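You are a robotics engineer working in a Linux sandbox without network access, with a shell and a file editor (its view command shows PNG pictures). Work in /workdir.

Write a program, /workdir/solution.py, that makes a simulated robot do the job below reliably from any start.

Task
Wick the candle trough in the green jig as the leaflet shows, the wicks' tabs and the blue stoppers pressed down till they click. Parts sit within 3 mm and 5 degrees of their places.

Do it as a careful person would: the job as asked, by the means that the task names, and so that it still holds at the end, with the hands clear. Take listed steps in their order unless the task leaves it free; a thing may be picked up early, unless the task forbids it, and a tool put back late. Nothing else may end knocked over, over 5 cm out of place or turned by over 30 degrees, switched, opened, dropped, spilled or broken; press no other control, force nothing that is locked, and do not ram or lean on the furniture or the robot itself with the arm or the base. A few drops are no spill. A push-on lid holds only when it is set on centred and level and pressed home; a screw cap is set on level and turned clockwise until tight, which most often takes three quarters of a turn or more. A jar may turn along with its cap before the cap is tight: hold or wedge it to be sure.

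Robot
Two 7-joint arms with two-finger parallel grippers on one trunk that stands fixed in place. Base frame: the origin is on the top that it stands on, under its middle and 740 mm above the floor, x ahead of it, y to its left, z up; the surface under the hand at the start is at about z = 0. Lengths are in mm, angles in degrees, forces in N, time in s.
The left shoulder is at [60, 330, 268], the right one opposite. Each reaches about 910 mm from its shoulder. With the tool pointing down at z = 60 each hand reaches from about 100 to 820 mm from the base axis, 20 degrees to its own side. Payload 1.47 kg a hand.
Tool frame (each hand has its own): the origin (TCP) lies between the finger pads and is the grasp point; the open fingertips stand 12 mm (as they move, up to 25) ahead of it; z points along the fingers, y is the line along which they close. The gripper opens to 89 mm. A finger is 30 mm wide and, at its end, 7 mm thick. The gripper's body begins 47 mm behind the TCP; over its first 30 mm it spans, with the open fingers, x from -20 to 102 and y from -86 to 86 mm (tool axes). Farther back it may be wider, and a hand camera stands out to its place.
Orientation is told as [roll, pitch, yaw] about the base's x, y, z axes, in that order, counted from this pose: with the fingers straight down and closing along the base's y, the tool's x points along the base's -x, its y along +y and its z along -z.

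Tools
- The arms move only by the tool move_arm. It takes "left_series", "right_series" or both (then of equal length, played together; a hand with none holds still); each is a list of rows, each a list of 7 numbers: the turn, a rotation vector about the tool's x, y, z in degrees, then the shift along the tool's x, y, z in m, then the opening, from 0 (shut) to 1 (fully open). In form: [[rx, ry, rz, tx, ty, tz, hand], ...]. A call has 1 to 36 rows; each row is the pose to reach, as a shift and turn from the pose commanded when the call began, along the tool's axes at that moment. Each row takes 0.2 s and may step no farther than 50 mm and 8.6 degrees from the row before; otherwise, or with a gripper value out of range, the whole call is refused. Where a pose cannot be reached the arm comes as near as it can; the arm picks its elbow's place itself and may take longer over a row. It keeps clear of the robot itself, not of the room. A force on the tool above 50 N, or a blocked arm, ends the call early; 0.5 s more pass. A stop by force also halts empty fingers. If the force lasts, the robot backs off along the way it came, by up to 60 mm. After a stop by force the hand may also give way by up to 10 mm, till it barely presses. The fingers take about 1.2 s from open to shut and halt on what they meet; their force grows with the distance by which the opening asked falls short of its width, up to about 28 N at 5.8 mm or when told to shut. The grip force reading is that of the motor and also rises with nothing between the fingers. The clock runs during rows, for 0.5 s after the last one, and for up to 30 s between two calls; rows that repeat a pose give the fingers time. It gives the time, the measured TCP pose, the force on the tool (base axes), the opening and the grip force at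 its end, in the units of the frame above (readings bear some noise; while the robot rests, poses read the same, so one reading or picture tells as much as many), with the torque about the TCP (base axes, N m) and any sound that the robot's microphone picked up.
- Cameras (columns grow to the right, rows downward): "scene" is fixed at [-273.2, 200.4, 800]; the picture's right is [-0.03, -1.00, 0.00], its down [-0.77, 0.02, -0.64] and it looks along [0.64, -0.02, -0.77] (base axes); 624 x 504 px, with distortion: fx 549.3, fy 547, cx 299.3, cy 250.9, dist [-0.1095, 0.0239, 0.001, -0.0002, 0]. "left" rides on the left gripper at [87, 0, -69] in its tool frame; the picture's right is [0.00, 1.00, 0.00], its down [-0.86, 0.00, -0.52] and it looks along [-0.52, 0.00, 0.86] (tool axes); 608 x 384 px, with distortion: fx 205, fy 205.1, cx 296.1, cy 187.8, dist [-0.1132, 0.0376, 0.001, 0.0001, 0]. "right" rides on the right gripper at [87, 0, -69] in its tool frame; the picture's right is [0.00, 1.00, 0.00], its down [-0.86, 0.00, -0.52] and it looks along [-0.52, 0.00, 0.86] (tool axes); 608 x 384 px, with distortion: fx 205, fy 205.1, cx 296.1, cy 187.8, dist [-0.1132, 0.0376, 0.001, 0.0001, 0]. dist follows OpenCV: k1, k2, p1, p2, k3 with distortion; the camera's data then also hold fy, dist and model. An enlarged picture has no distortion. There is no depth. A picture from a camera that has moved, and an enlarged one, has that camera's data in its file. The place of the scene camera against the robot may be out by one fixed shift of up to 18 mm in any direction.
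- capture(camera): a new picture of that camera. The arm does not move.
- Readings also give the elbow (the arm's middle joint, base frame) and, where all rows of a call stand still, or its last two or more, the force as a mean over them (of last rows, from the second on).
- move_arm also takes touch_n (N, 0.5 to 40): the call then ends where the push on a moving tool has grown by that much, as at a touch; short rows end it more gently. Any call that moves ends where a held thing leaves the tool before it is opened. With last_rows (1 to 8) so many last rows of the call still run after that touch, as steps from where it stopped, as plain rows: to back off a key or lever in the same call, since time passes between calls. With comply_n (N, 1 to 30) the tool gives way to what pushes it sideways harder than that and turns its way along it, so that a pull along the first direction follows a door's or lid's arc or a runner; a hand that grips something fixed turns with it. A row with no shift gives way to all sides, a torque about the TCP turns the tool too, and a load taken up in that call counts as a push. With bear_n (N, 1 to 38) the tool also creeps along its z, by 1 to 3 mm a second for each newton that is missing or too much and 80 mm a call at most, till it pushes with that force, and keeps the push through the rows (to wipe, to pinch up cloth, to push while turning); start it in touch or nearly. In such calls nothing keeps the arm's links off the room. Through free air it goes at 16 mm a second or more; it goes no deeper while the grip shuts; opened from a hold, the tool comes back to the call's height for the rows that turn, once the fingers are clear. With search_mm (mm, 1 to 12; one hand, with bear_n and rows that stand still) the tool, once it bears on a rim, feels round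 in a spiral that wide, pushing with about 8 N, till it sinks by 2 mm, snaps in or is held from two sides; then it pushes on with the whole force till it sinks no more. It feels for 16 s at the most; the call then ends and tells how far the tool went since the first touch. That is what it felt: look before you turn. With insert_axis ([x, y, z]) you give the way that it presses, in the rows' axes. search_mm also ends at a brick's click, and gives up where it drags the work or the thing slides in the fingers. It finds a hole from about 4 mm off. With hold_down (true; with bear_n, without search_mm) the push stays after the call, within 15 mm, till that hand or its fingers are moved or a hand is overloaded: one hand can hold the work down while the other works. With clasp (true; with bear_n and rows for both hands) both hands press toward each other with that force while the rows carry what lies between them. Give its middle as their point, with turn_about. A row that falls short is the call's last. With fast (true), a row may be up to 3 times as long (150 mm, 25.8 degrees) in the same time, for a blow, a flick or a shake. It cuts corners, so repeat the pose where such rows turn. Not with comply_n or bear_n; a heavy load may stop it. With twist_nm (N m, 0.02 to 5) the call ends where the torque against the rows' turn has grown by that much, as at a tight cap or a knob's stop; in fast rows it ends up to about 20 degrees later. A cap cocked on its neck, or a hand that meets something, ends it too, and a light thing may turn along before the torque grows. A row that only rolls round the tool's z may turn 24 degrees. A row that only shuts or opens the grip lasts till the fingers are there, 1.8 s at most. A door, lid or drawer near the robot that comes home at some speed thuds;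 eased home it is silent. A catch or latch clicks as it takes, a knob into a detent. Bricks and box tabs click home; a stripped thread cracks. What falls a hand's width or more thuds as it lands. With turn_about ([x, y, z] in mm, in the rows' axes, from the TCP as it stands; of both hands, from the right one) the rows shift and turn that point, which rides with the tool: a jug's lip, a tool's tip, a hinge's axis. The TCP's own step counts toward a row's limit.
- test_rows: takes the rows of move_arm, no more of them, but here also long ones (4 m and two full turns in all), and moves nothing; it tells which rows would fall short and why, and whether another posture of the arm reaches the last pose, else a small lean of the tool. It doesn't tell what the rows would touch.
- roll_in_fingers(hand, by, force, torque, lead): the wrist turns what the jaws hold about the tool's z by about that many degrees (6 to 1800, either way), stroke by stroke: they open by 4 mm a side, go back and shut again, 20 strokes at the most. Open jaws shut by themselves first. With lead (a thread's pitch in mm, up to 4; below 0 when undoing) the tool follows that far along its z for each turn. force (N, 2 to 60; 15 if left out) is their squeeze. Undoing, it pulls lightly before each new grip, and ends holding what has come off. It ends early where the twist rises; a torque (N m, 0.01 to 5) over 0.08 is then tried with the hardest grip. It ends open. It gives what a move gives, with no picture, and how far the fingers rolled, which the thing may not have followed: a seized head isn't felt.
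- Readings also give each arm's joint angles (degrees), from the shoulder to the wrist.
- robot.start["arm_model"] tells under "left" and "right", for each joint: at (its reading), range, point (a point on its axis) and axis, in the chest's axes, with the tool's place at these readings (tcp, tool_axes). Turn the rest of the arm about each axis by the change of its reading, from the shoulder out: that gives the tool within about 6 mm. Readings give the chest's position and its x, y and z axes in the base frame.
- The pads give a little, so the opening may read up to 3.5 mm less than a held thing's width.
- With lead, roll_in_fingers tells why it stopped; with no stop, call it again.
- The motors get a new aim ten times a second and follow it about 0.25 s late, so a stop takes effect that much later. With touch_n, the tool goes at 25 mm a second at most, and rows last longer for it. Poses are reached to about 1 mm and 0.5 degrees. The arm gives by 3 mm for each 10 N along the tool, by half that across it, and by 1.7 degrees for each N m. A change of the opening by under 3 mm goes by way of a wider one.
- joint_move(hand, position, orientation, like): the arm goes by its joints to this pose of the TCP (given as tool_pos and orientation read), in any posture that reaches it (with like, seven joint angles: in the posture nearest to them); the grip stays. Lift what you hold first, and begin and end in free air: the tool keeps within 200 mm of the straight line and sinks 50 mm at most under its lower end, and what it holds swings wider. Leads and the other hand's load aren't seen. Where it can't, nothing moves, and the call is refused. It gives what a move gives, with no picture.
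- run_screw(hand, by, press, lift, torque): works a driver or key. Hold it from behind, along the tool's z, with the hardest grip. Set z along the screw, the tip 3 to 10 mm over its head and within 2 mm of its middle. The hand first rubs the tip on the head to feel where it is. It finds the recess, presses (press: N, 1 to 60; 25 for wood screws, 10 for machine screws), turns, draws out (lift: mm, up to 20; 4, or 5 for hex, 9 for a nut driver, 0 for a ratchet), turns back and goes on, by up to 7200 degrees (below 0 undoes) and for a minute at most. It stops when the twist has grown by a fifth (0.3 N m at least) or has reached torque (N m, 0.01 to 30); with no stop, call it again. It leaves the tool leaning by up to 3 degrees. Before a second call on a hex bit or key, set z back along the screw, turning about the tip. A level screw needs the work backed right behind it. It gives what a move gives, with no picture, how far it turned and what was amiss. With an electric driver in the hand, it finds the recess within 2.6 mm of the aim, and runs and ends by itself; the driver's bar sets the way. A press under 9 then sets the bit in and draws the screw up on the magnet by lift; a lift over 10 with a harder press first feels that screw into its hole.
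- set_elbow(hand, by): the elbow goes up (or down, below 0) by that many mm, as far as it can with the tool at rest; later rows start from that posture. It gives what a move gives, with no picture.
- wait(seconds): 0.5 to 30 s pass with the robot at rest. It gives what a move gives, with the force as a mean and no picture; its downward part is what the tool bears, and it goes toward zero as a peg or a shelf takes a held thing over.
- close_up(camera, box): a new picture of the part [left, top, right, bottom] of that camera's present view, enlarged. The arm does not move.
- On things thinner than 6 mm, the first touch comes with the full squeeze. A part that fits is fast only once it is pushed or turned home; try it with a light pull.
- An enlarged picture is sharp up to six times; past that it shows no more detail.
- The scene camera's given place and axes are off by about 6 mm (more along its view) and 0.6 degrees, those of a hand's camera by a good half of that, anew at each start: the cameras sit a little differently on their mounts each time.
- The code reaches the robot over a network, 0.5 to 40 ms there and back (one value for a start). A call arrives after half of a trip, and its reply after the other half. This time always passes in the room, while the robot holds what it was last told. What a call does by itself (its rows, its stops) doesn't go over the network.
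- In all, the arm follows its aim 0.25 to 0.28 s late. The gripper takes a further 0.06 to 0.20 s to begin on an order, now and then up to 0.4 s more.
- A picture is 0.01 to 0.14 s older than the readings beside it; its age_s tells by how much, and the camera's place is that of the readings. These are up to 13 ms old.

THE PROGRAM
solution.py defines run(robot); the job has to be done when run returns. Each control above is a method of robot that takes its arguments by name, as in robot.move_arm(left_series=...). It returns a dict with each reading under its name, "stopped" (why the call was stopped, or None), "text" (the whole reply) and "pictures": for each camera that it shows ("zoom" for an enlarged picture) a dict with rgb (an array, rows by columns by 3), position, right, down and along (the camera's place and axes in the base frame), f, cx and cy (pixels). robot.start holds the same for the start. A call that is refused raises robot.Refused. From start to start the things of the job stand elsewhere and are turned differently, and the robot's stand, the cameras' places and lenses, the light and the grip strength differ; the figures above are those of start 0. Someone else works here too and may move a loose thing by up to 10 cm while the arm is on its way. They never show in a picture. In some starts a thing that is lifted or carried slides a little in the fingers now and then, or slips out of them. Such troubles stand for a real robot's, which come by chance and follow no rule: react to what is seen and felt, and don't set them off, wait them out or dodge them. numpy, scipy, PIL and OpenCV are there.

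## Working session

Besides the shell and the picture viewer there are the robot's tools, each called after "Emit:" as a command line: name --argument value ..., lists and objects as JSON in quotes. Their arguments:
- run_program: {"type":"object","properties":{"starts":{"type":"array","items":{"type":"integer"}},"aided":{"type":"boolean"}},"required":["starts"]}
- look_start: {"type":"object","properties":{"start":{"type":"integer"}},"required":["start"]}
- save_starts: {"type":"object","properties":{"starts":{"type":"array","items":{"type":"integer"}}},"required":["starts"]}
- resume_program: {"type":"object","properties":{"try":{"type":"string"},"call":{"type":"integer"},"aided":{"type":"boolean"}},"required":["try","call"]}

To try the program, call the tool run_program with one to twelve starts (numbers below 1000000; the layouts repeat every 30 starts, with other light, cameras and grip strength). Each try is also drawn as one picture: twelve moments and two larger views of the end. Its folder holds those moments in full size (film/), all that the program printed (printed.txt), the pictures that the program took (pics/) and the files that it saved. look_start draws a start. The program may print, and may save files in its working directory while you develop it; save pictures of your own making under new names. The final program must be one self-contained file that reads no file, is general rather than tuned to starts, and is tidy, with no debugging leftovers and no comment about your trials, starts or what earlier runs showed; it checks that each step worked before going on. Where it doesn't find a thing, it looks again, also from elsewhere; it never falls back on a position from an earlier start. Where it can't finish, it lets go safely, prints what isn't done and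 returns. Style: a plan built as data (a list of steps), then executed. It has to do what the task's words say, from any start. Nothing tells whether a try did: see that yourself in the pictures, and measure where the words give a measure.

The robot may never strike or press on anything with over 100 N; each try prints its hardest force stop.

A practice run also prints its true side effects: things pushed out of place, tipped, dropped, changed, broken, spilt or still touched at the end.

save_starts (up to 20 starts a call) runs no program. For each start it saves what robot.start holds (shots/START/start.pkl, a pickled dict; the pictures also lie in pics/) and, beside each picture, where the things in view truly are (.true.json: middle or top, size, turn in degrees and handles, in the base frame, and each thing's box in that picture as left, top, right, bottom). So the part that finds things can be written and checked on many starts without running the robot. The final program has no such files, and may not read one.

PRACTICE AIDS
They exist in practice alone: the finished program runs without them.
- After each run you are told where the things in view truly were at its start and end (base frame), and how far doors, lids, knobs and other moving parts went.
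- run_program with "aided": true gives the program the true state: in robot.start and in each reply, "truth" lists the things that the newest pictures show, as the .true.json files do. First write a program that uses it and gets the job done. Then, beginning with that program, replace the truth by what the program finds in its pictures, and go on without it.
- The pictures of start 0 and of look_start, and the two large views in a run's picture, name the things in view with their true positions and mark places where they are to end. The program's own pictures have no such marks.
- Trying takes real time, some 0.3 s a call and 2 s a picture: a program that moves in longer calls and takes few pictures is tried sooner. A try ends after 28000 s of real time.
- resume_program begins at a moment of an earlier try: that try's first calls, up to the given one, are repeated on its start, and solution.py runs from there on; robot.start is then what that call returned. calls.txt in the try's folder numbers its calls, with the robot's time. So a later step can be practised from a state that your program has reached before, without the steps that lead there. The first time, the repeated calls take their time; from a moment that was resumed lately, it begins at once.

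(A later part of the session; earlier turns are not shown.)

View /workdir/runs/049_start272/film.png

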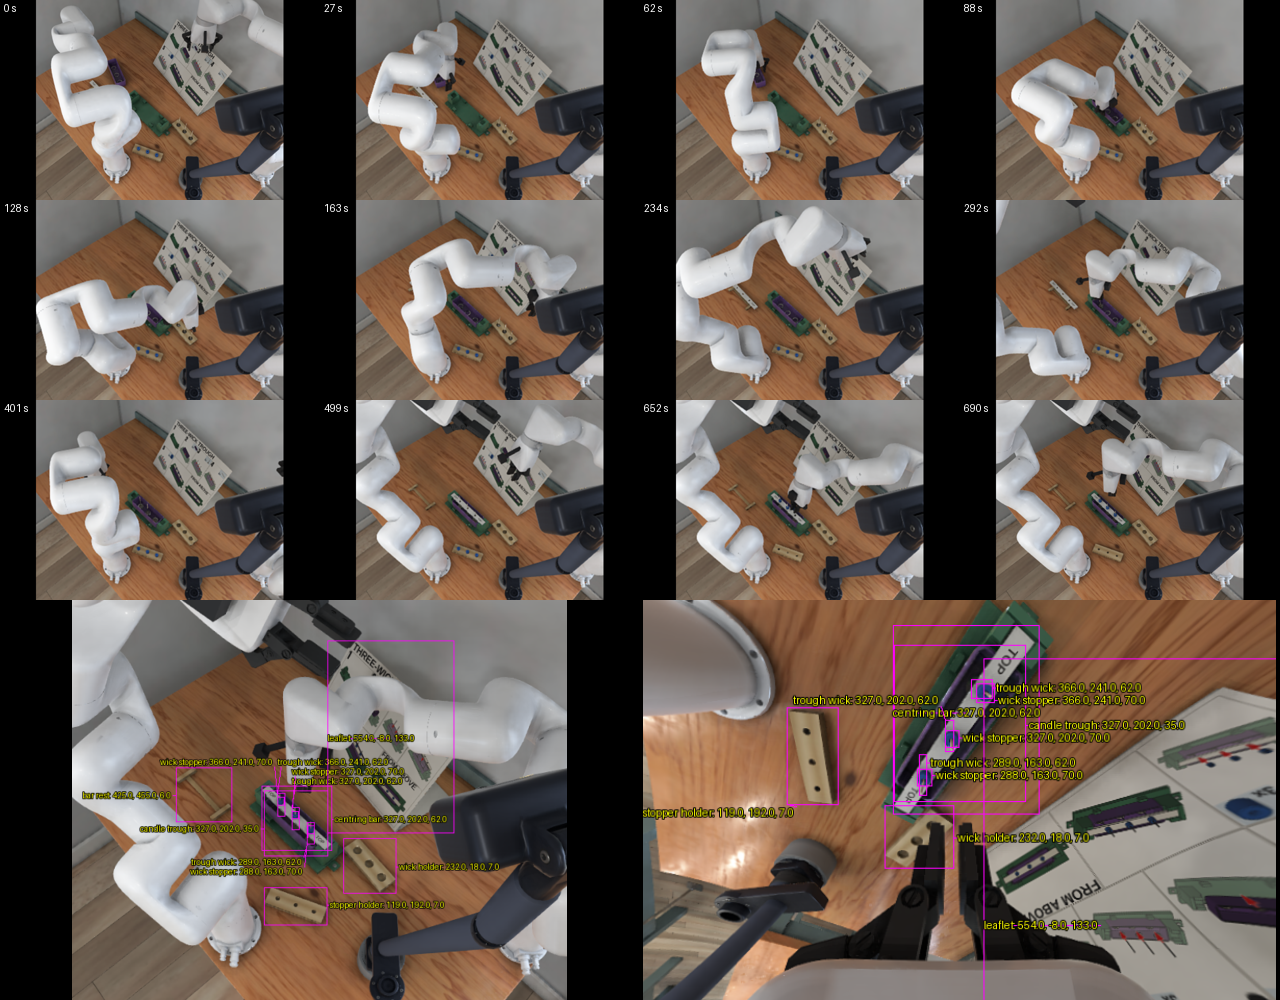

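View /workdir/runs/049_start271/film.png

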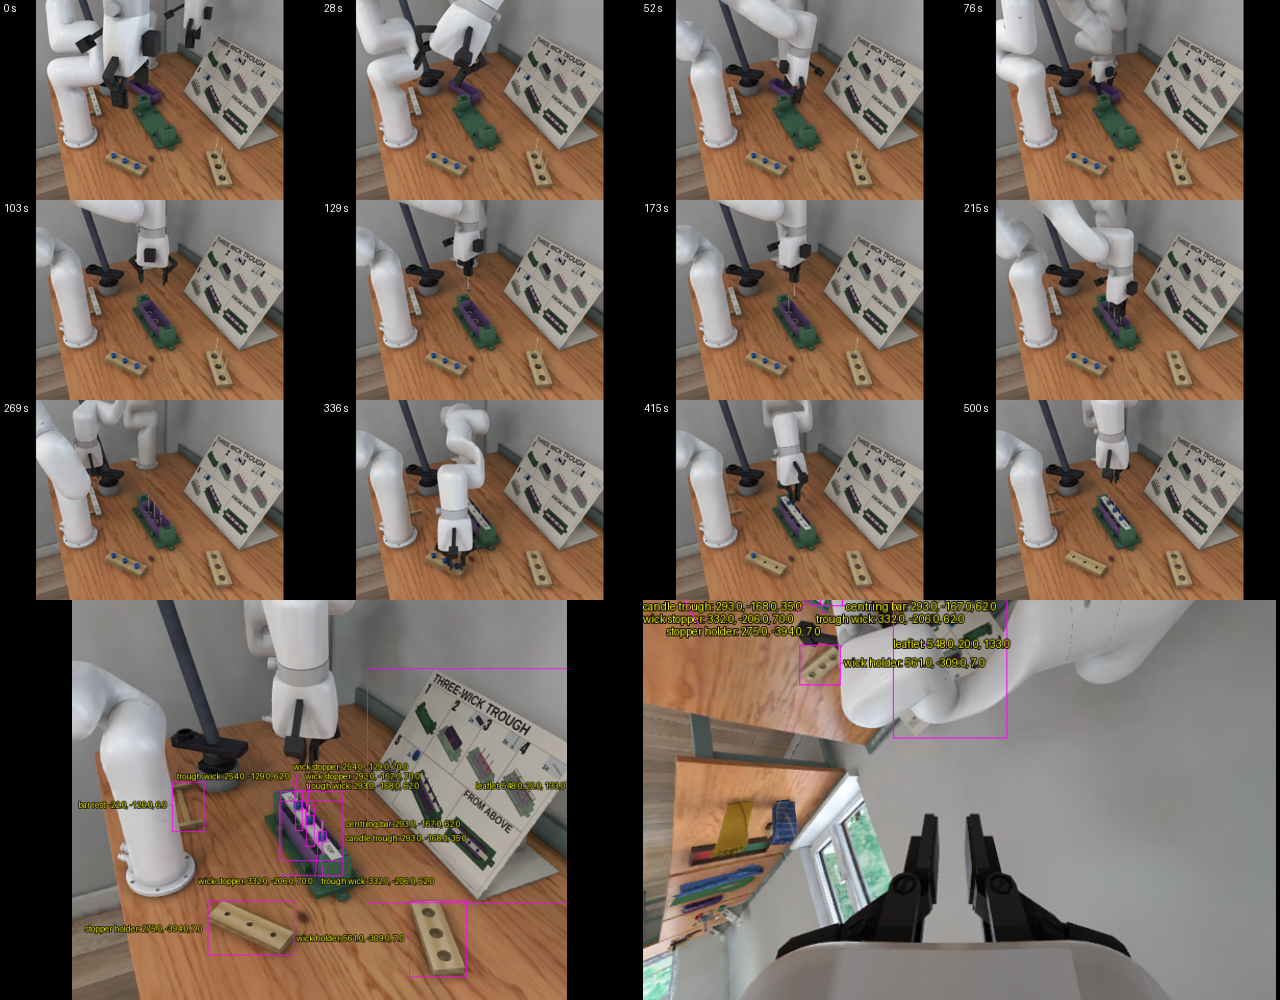

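```bash
cd /workdir && cp solution.py /tmp/final_049.py && ls runs/049_start272 runs/049_start272/film && head -c 1500 runs/049_start272/calls.txt
```

```text
runs/049_start272:
calls.txt
film
film.png
pics
printed.txt
solution.py

runs/049_start272/film:
00_0s.png
01_27s.png
02_62s.png
03_88s.png
04_128s.png
05_163s.png
06_234s.png
07_292s.png
08_401s.png
09_499s.png
10_652s.png
11_690s.png
1 3.1 s move_arm
2 4.6 s wait
3 4.6 s capture
4 6.2 s wait
5 6.2 s capture
6 9.1 s move_arm
7 10.7 s wait
8 10.7 s capture
9 12.2 s wait
10 12.2 s capture
11 19.7 s joint_move
12 20.9 s joint_move
13 21.6 s move_arm
14 24.3 s joint_move
15 26.9 s joint_move
16 29.5 s joint_move
17 31.0 s wait
18 31.0 s capture
19 32.3 s joint_move
20 33.8 s wait
21 33.8 s capture
22 36.0 s joint_move
23 37.5 s wait
24 37.5 s capture
25 40.6 s joint_move
26 42.1 s wait
27 42.1 s capture
28 43.6 s joint_move
29 45.1 s wait
30 45.1 s capture
31 47.7 s joint_move
32 49.2 s wait
33 49.2 s capture
34 50.8 s move_arm
35 53.9 s joint_move
36 53.9 s test_rows
37 55.4 s wait
38 55.4 s close_up
39 57.5 s move_arm
40 59.0 s wait
41 59.0 s capture
42 61.7 s move_arm
43 63.2 s wait
44 63.2 s capture
45 65.4 s move_arm
46 67.5 s move_arm
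47 69.0 s wait
48 69.0 s capture
49 71.1 s joint_move
50 72.3 s joint_move
51 72.3 s test_rows
52 73.8 s wait
53 73.8 s capture
54 77.1 s move_arm
55 83.2 s move_arm
56 83.9 s move_arm
57 84.6 s move_arm
58 85.3 s move_arm
59 86.0 s move_arm
60 86.7 s move_arm
61 87.5 s move_arm
62 88.2 s move_arm
63 88.9 s move_arm
64 93.0 s move_arm
65 93.7 s move_arm
66 94.8 s move_arm
67 97.2 s move_arm
68 98.6 s joint_move
69 100.1 s wait
70 100.1 s capture
71 102.2 s joint_move
72 103.7 s wait
73 103.7 s capture
74 106.1 s move_arm
75 108.3 s joint_move
76 108.3 s test_rows
77 109.8 s wait
78 109.8 s close_up
79 112.7 s move_arm
80 114.2 s wait
81 114.2 s capture
82 116.5 s move_arm
8
```

Emit:
run_program --starts '[280,310,340,370,299,329,359,389,273,274,275,276]' --aided false

```text
start 280: the program ran to its end; ended at 548 s after 407 calls; force stops 0; side effects: none; picture: runs/050_start280/film.png
truly, at the start (base frame, mm): candle trough middle [577.0, 396.0, 23.0], turned -151.0 degrees; centring bar middle [381.0, 482.0, 16.0], turned -154.0 degrees; trough wick middle [244.0, -42.0, 51.0], turned -168.0 degrees; wick stopper middle [137.0, 224.0, 18.0], turned -135.0 degrees; trough wick middle [200.0, -52.0, 51.0], turned -168.0 degrees; wick stopper middle [104.0, 194.0, 18.0], turned -135.0 degrees; trough wick middle [156.0, -62.0, 51.0], turned -168.0 degrees; wick stopper middle [71.0, 163.0, 18.0], turned -135.0 degrees; leaflet middle [581.0, 103.0, 133.0], turned -139.0 degrees; wick holder middle [200.0, -52.0, 7.0], turned -168.0 degrees; bar rest middle [375.0, 494.0, 6.0], turned -154.0 degrees; stopper holder middle [104.0, 194.0, 7.0], turned -138.0 degrees
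truly, at the end (base frame, mm): candle trough middle [327.0, 203.0, 35.0], turned -135.0 degrees; centring bar middle [327.0, 203.0, 62.0], turned -135.0 degrees; trough wick middle [366.0, 242.0, 62.0], turned -135.0 degrees; wick stopper middle [366.0, 242.0, 70.0], turned -138.0 degrees; trough wick middle [327.0, 203.0, 62.0], turned -135.0 degrees; wick stopper middle [327.0, 203.0, 70.0], turned -177.0 degrees; trough wick middle [288.0, 164.0, 62.0], turned -107.0 degrees; wick stopper middle [288.0, 164.0, 70.0], turned -151.0 degrees; leaflet middle [581.0, 103.0, 133.0], turned -139.0 degrees; stopper holder middle [104.0, 194.0, 7.0], turned -138.0 degrees; wick holder middle [199.0, -52.0, 7.0], turned -168.0 degrees; bar rest middle [375.0, 494.0, 6.0], turned -154.0 degrees
the trough is not where it was; trying again
The trough is wicked.

start 310: the program ran to its end; ended at 493 s after 370 calls; force stops 0; side effects: none; picture: runs/050_start310/film.png
truly, at the start (base frame, mm): candle trough middle [577.0, 396.0, 23.0], turned -151.0 degrees; centring bar middle [381.0, 482.0, 16.0], turned -154.0 degrees; trough wick middle [244.0, -42.0, 51.0], turned -168.0 degrees; wick stopper middle [137.0, 224.0, 18.0], turned -135.0 degrees; trough wick middle [200.0, -52.0, 51.0], turned -168.0 degrees; wick stopper middle [104.0, 194.0, 18.0], turned -135.0 degrees; trough wick middle [156.0, -62.0, 51.0], turned -168.0 degrees; wick stopper middle [71.0, 163.0, 18.0], turned -135.0 degrees; bar rest middle [375.0, 494.0, 6.0], turned -154.0 degrees; leaflet middle [581.0, 103.0, 133.0], turned -139.0 degrees; wick holder middle [200.0, -52.0, 7.0], turned -168.0 degrees
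truly, at the end (base frame, mm): candle trough middle [328.0, 203.0, 35.0], turned -135.0 degrees; centring bar middle [327.0, 203.0, 62.0], turned -135.0 degrees; trough wick middle [288.0, 165.0, 62.0], turned -135.0 degrees; wick stopper middle [288.0, 164.0, 70.0], turned -102.0 degrees; trough wick middle [328.0, 203.0, 62.0], turned -135.0 degrees; wick stopper middle [327.0, 203.0, 70.0], turned -170.0 degrees; trough wick middle [367.0, 242.0, 62.0], turned -105.0 degrees; wick stopper middle [366.0, 242.0, 70.0], turned -170.0 degrees; leaflet middle [581.0, 103.0, 133.0], turned -139.0 degrees; stopper holder middle [104.0, 193.0, 7.0], turned -138.0 degrees; wick holder middle [200.0, -51.0, 7.0], turned -167.0 degrees; bar rest middle [375.0, 494.0, 6.0], turned -154.0 degrees
The trough is wicked.

start 340: the program ran to its end; ended at 471 s after 364 calls; force stops 0; side effects: none; picture: runs/050_start340/film.png
truly, at the start (base frame, mm): candle trough middle [577.0, 396.0, 23.0], turned -151.0 degrees; centring bar middle [381.0, 482.0, 16.0], turned -154.0 degrees; trough wick middle [244.0, -42.0, 51.0], turned -168.0 degrees; wick stopper middle [137.0, 224.0, 18.0], turned -135.0 degrees; trough wick middle [200.0, -52.0, 51.0], turned -168.0 degrees; wick stopper middle [104.0, 194.0, 18.0], turned -135.0 degrees; trough wick middle [156.0, -62.0, 51.0], turned -168.0 degrees; wick stopper middle [71.0, 163.0, 18.0], turned -135.0 degrees; bar rest middle [375.0, 494.0, 6.0], turned -154.0 degrees; leaflet middle [581.0, 103.0, 133.0], turned -139.0 degrees; wick holder middle [200.0, -52.0, 7.0], turned -168.0 degrees; stopper holder middle [104.0, 194.0, 7.0], turned -138.0 degrees
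truly, at the end (base frame, mm): candle trough middle [328.0, 204.0, 35.0], turned -135.0 degrees; centring bar middle [328.0, 203.0, 62.0], turned -135.0 degrees; trough wick middle [289.0, 165.0, 62.0], turned -135.0 degrees; wick stopper middle [289.0, 164.0, 70.0], turned -137.0 degrees; trough wick middle [328.0, 204.0, 62.0], turned -135.0 degrees; wick stopper middle [328.0, 203.0, 70.0], turned -146.0 degrees; trough wick middle [366.0, 243.0, 62.0], turned -105.0 degrees; wick stopper middle [366.0, 242.0, 70.0], turned -149.0 degrees; leaflet middle [581.0, 103.0, 133.0], turned -139.0 degrees; stopper holder middle [104.0, 194.0, 7.0], turned -138.0 degrees; wick holder middle [200.0, -52.0, 7.0], turned -168.0 degrees; bar rest middle [375.0, 494.0, 6.0], turned -154.0 degrees
The trough is wicked.

start 370: the program ran to its end; ended at 479 s after 360 calls; force stops 0; side effects: none; picture: runs/050_start370/film.png
truly, at the start (base frame, mm): candle trough middle [577.0, 396.0, 23.0], turned -151.0 degrees; centring bar middle [381.0, 482.0, 16.0], turned -154.0 degrees; trough wick middle [244.0, -42.0, 51.0], turned -168.0 degrees; trough wick middle [200.0, -52.0, 51.0], turned -168.0 degrees; wick stopper middle [104.0, 194.0, 18.0], turned -135.0 degrees; trough wick middle [156.0, -62.0, 51.0], turned -168.0 degrees; wick stopper middle [71.0, 163.0, 18.0], turned -135.0 degrees; leaflet middle [581.0, 103.0, 133.0], turned -139.0 degrees; wick holder middle [200.0, -52.0, 7.0], turned -168.0 degrees; bar rest middle [375.0, 494.0, 6.0], turned -154.0 degrees; stopper holder middle [104.0, 194.0, 7.0], turned -138.0 degrees
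truly, at the end (base frame, mm): candle trough middle [328.0, 203.0, 35.0], turned -135.0 degrees; centring bar middle [328.0, 203.0, 62.0], turned -135.0 degrees; trough wick middle [289.0, 164.0, 62.0], turned -135.0 degrees; wick stopper middle [289.0, 164.0, 70.0], turned -125.0 degrees; trough wick middle [328.0, 203.0, 62.0], turned -135.0 degrees; wick stopper middle [328.0, 203.0, 70.0], turned -163.0 degrees; trough wick middle [366.0, 242.0, 62.0], turned -105.0 degrees; wick stopper middle [366.0, 242.0, 70.0], turned -149.0 degrees; leaflet middle [581.0, 103.0, 133.0], turned -139.0 degrees; stopper holder middle [104.0, 194.0, 7.0], turned -138.0 degrees; wick holder middle [200.0, -52.0, 7.0], turned -167.0 degrees; bar rest middle [375.0, 494.0, 6.0], turned -154.0 degrees
The trough is wicked.

start 299: the simulator could not run this start; take another

start 329: the program ran to its end; ended at 468 s after 353 calls; force stops 0; side effects: none; picture: runs/050_start329/film.png
truly, at the start (base frame, mm): candle trough middle [609.0, 364.0, 23.0], turned -156.0 degrees; centring bar middle [421.0, 459.0, 16.0], turned -132.0 degrees; trough wick middle [250.0, 48.0, 51.0], turned -156.0 degrees; wick stopper middle [103.0, 220.0, 18.0], turned -99.0 degrees; trough wick middle [209.0, 29.0, 51.0], turned -156.0 degrees; wick stopper middle [94.0, 176.0, 18.0], turned -99.0 degrees; trough wick middle [168.0, 11.0, 51.0], turned -156.0 degrees; wick stopper middle [85.0, 132.0, 18.0], turned -99.0 degrees; bar rest middle [411.0, 467.0, 6.0], turned -132.0 degrees; leaflet middle [410.0, -38.0, 133.0], turned -130.0 degrees; wick holder middle [209.0, 29.0, 7.0], turned -156.0 degrees
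truly, at the end (base frame, mm): candle trough middle [327.0, 203.0, 35.0], turned -135.0 degrees; centring bar middle [327.0, 202.0, 62.0], turned -135.0 degrees; trough wick middle [288.0, 164.0, 62.0], turned -135.0 degrees; wick stopper middle [288.0, 164.0, 70.0], turned -156.0 degrees; trough wick middle [327.0, 203.0, 62.0], turned -135.0 degrees; wick stopper middle [327.0, 202.0, 70.0], turned -154.0 degrees; trough wick middle [366.0, 241.0, 62.0], turned -105.0 degrees; wick stopper middle [366.0, 241.0, 70.0], turned -70.0 degrees; leaflet middle [410.0, -38.0, 133.0], turned -130.0 degrees; wick holder middle [209.0, 30.0, 7.0], turned -156.0 degrees; stopper holder middle [94.0, 176.0, 7.0], turned -102.0 degrees; bar rest middle [411.0, 467.0, 6.0], turned -132.0 degrees
The trough is wicked.

start 359: the program ran to its end; ended at 510 s after 400 calls; force stops 0; side effects: none; picture: runs/050_start359/film.png
truly, at the start (base frame, mm): candle trough middle [609.0, 364.0, 23.0], turned -156.0 degrees; centring bar middle [421.0, 459.0, 16.0], turned -132.0 degrees; trough wick middle [250.0, 48.0, 51.0], turned -156.0 degrees; wick stopper middle [103.0, 220.0, 18.0], turned -99.0 degrees; trough wick middle [209.0, 29.0, 51.0], turned -156.0 degrees; wick stopper middle [94.0, 176.0, 18.0], turned -99.0 degrees; trough wick middle [168.0, 11.0, 51.0], turned -156.0 degrees; wick stopper middle [85.0, 132.0, 18.0], turned -99.0 degrees; leaflet middle [410.0, -38.0, 133.0], turned -130.0 degrees; bar rest middle [411.0, 467.0, 6.0], turned -132.0 degrees; wick holder middle [209.0, 29.0, 7.0], turned -156.0 degrees
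truly, at the end (base frame, mm): candle trough middle [328.0, 203.0, 35.0], turned -135.0 degrees; centring bar middle [327.0, 203.0, 62.0], turned -135.0 degrees; trough wick middle [289.0, 164.0, 62.0], turned -135.0 degrees; wick stopper middle [288.0, 164.0, 70.0], turned -166.0 degrees; trough wick middle [328.0, 203.0, 62.0], turned -135.0 degrees; wick stopper middle [327.0, 203.0, 70.0], turned -173.0 degrees; trough wick middle [366.0, 242.0, 62.0], turned -105.0 degrees; wick stopper middle [366.0, 242.0, 70.0], turned -29.0 degrees; leaflet middle [410.0, -38.0, 133.0], turned -130.0 degrees; wick holder middle [209.0, 29.0, 7.0], turned -156.0 degrees; stopper holder middle [94.0, 176.0, 7.0], turned -101.0 degrees; bar rest middle [411.0, 467.0, 6.0], turned -132.0 degrees
The trough is wicked.

start 389: the simulator could not run this start; take another

start 273: the program ran to its end; ended at 447 s after 328 calls; force stops 0; side effects: none; picture: runs/050_start273/film.png
truly, at the start (base frame, mm): candle trough middle [620.0, 303.0, 23.0], turned -112.0 degrees; centring bar middle [472.0, 490.0, 16.0], turned -144.0 degrees; trough wick middle [184.0, 15.0, 51.0], turned -136.0 degrees; trough wick middle [152.0, -17.0, 51.0], turned -136.0 degrees; wick stopper middle [121.0, 113.0, 18.0], turned -155.0 degrees; trough wick middle [120.0, -48.0, 51.0], turned -136.0 degrees; wick stopper middle [80.0, 96.0, 18.0], turned -155.0 degrees; leaflet middle [459.0, -23.0, 133.0], turned -122.0 degrees; bar rest middle [464.0, 500.0, 6.0], turned -144.0 degrees; wick holder middle [152.0, -17.0, 7.0], turned -136.0 degrees; stopper holder middle [121.0, 113.0, 7.0], turned -157.0 degrees
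truly, at the end (base frame, mm): candle trough middle [327.0, 203.0, 35.0], turned -135.0 degrees; centring bar middle [328.0, 203.0, 62.0], turned -135.0 degrees; trough wick middle [288.0, 164.0, 62.0], turned -105.0 degrees; wick stopper middle [289.0, 164.0, 70.0], turned -134.0 degrees; trough wick middle [327.0, 203.0, 62.0], turned -105.0 degrees; wick stopper middle [328.0, 203.0, 70.0], turned -101.0 degrees; trough wick middle [366.0, 241.0, 62.0], turned -75.0 degrees; wick stopper middle [366.0, 242.0, 70.0], turned -45.0 degrees; leaflet middle [459.0, -23.0, 133.0], turned -122.0 degrees; stopper holder middle [122.0, 113.0, 7.0], turned -157.0 degrees; wick holder middle [152.0, -16.0, 7.0], turned -136.0 degrees; bar rest middle [464.0, 500.0, 6.0], turned -144.0 degrees
The trough is wicked.

start 274: the program ran to its end; ended at 466 s after 353 calls; force stops 0; side effects: none; picture: runs/050_start274/film.png
truly, at the start (base frame, mm): candle trough middle [556.0, 303.0, 23.0], turned -110.0 degrees; centring bar middle [336.0, 450.0, 16.0], turned -121.0 degrees; trough wick middle [246.0, 45.0, 51.0], turned -159.0 degrees; wick stopper middle [123.0, 202.0, 18.0], turned -104.0 degrees; trough wick middle [204.0, 29.0, 51.0], turned -159.0 degrees; wick stopper middle [111.0, 159.0, 18.0], turned -104.0 degrees; trough wick middle [162.0, 13.0, 51.0], turned -159.0 degrees; wick stopper middle [99.0, 116.0, 18.0], turned -104.0 degrees; leaflet middle [520.0, -28.0, 133.0], turned -143.0 degrees; bar rest middle [325.0, 457.0, 6.0], turned -121.0 degrees; wick holder middle [204.0, 29.0, 7.0], turned -159.0 degrees
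truly, at the end (base frame, mm): candle trough middle [328.0, 203.0, 35.0], turned -135.0 degrees; centring bar middle [328.0, 203.0, 62.0], turned -135.0 degrees; trough wick middle [289.0, 164.0, 62.0], turned -135.0 degrees; wick stopper middle [289.0, 164.0, 70.0], turned -139.0 degrees; trough wick middle [328.0, 203.0, 62.0], turned -135.0 degrees; wick stopper middle [328.0, 203.0, 70.0], turned -132.0 degrees; trough wick middle [367.0, 242.0, 62.0], turned -105.0 degrees; wick stopper middle [367.0, 242.0, 70.0], turned -71.0 degrees; wick holder middle [204.0, 30.0, 7.0], turned -159.0 degrees; stopper holder middle [110.0, 159.0, 7.0], turned -106.0 degrees; leaflet middle [520.0, -28.0, 133.0], turned -143.0 degrees; bar rest middle [325.0, 457.0, 6.0], turned -121.0 degrees
The trough is wicked.

start 275: the program ran to its end; ended at 488 s after 365 calls; force stops 0; side effects: none; picture: runs/050_start275/film.png
truly, at the start (base frame, mm): candle trough middle [606.0, 388.0, 23.0], turned -150.0 degrees; centring bar middle [354.0, 448.0, 16.0], turned -136.0 degrees; trough wick middle [255.0, 25.0, 51.0], turned -124.0 degrees; wick stopper middle [148.0, 216.0, 18.0], turned -112.0 degrees; trough wick middle [231.0, -12.0, 51.0], turned -124.0 degrees; wick stopper middle [130.0, 175.0, 18.0], turned -112.0 degrees; trough wick middle [206.0, -50.0, 51.0], turned -124.0 degrees; wick stopper middle [112.0, 134.0, 18.0], turned -112.0 degrees; leaflet middle [610.0, 29.0, 133.0], turned -132.0 degrees; wick holder middle [231.0, -12.0, 7.0], turned -124.0 degrees; bar rest middle [345.0, 458.0, 6.0], turned -136.0 degrees; stopper holder middle [130.0, 175.0, 7.0], turned -114.0 degrees
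truly, at the end (base frame, mm): candle trough middle [328.0, 203.0, 35.0], turned -135.0 degrees; centring bar middle [328.0, 203.0, 62.0], turned -135.0 degrees; trough wick middle [289.0, 164.0, 62.0], turned -105.0 degrees; wick stopper middle [289.0, 165.0, 70.0], turned -116.0 degrees; trough wick middle [328.0, 203.0, 62.0], turned -75.0 degrees; wick stopper middle [328.0, 203.0, 70.0], turned -130.0 degrees; trough wick middle [367.0, 242.0, 62.0], turned -75.0 degrees; wick stopper middle [367.0, 242.0, 70.0], turned -63.0 degrees; stopper holder middle [130.0, 176.0, 7.0], turned -114.0 degrees; wick holder middle [230.0, -11.0, 7.0], turned -124.0 degrees; leaflet middle [610.0, 29.0, 133.0], turned -132.0 degrees; bar rest middle [345.0, 457.0, 6.0], turned -136.0 degrees
The trough is wicked.

start 276: the program ran to its end; ended at 471 s after 351 calls; force stops 0; side effects: none; picture: runs/050_start276/film.png
truly, at the start (base frame, mm): candle trough middle [590.0, 341.0, 23.0], turned -115.0 degrees; centring bar middle [378.0, 487.0, 16.0], turned -103.0 degrees; trough wick middle [214.0, 41.0, 51.0], turned -114.0 degrees; wick stopper middle [151.0, 177.0, 18.0], turned -164.0 degrees; trough wick middle [195.0, -1.0, 51.0], turned -114.0 degrees; wick stopper middle [107.0, 166.0, 18.0], turned -164.0 degrees; trough wick middle [177.0, -42.0, 51.0], turned -114.0 degrees; wick stopper middle [64.0, 155.0, 18.0], turned -164.0 degrees; leaflet middle [488.0, -34.0, 133.0], turned -146.0 degrees; bar rest middle [365.0, 490.0, 6.0], turned -103.0 degrees; wick holder middle [195.0, -1.0, 7.0], turned -114.0 degrees
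truly, at the end (base frame, mm): candle trough middle [328.0, 203.0, 35.0], turned -135.0 degrees; centring bar middle [328.0, 203.0, 62.0], turned -135.0 degrees; trough wick middle [289.0, 164.0, 62.0], turned -75.0 degrees; wick stopper middle [289.0, 164.0, 70.0], turned 175.0 degrees; trough wick middle [328.0, 203.0, 62.0], turned -75.0 degrees; wick stopper middle [328.0, 203.0, 70.0], turned 171.0 degrees; trough wick middle [367.0, 242.0, 62.0], turned -45.0 degrees; wick stopper middle [367.0, 241.0, 70.0], turned -170.0 degrees; leaflet middle [488.0, -34.0, 133.0], turned -146.0 degrees; stopper holder middle [107.0, 162.0, 7.0], turned -166.0 degrees; wick holder middle [195.0, 1.0, 7.0], turned -114.0 degrees; bar rest middle [365.0, 490.0, 6.0], turned -103.0 degrees
The trough is wicked.
```

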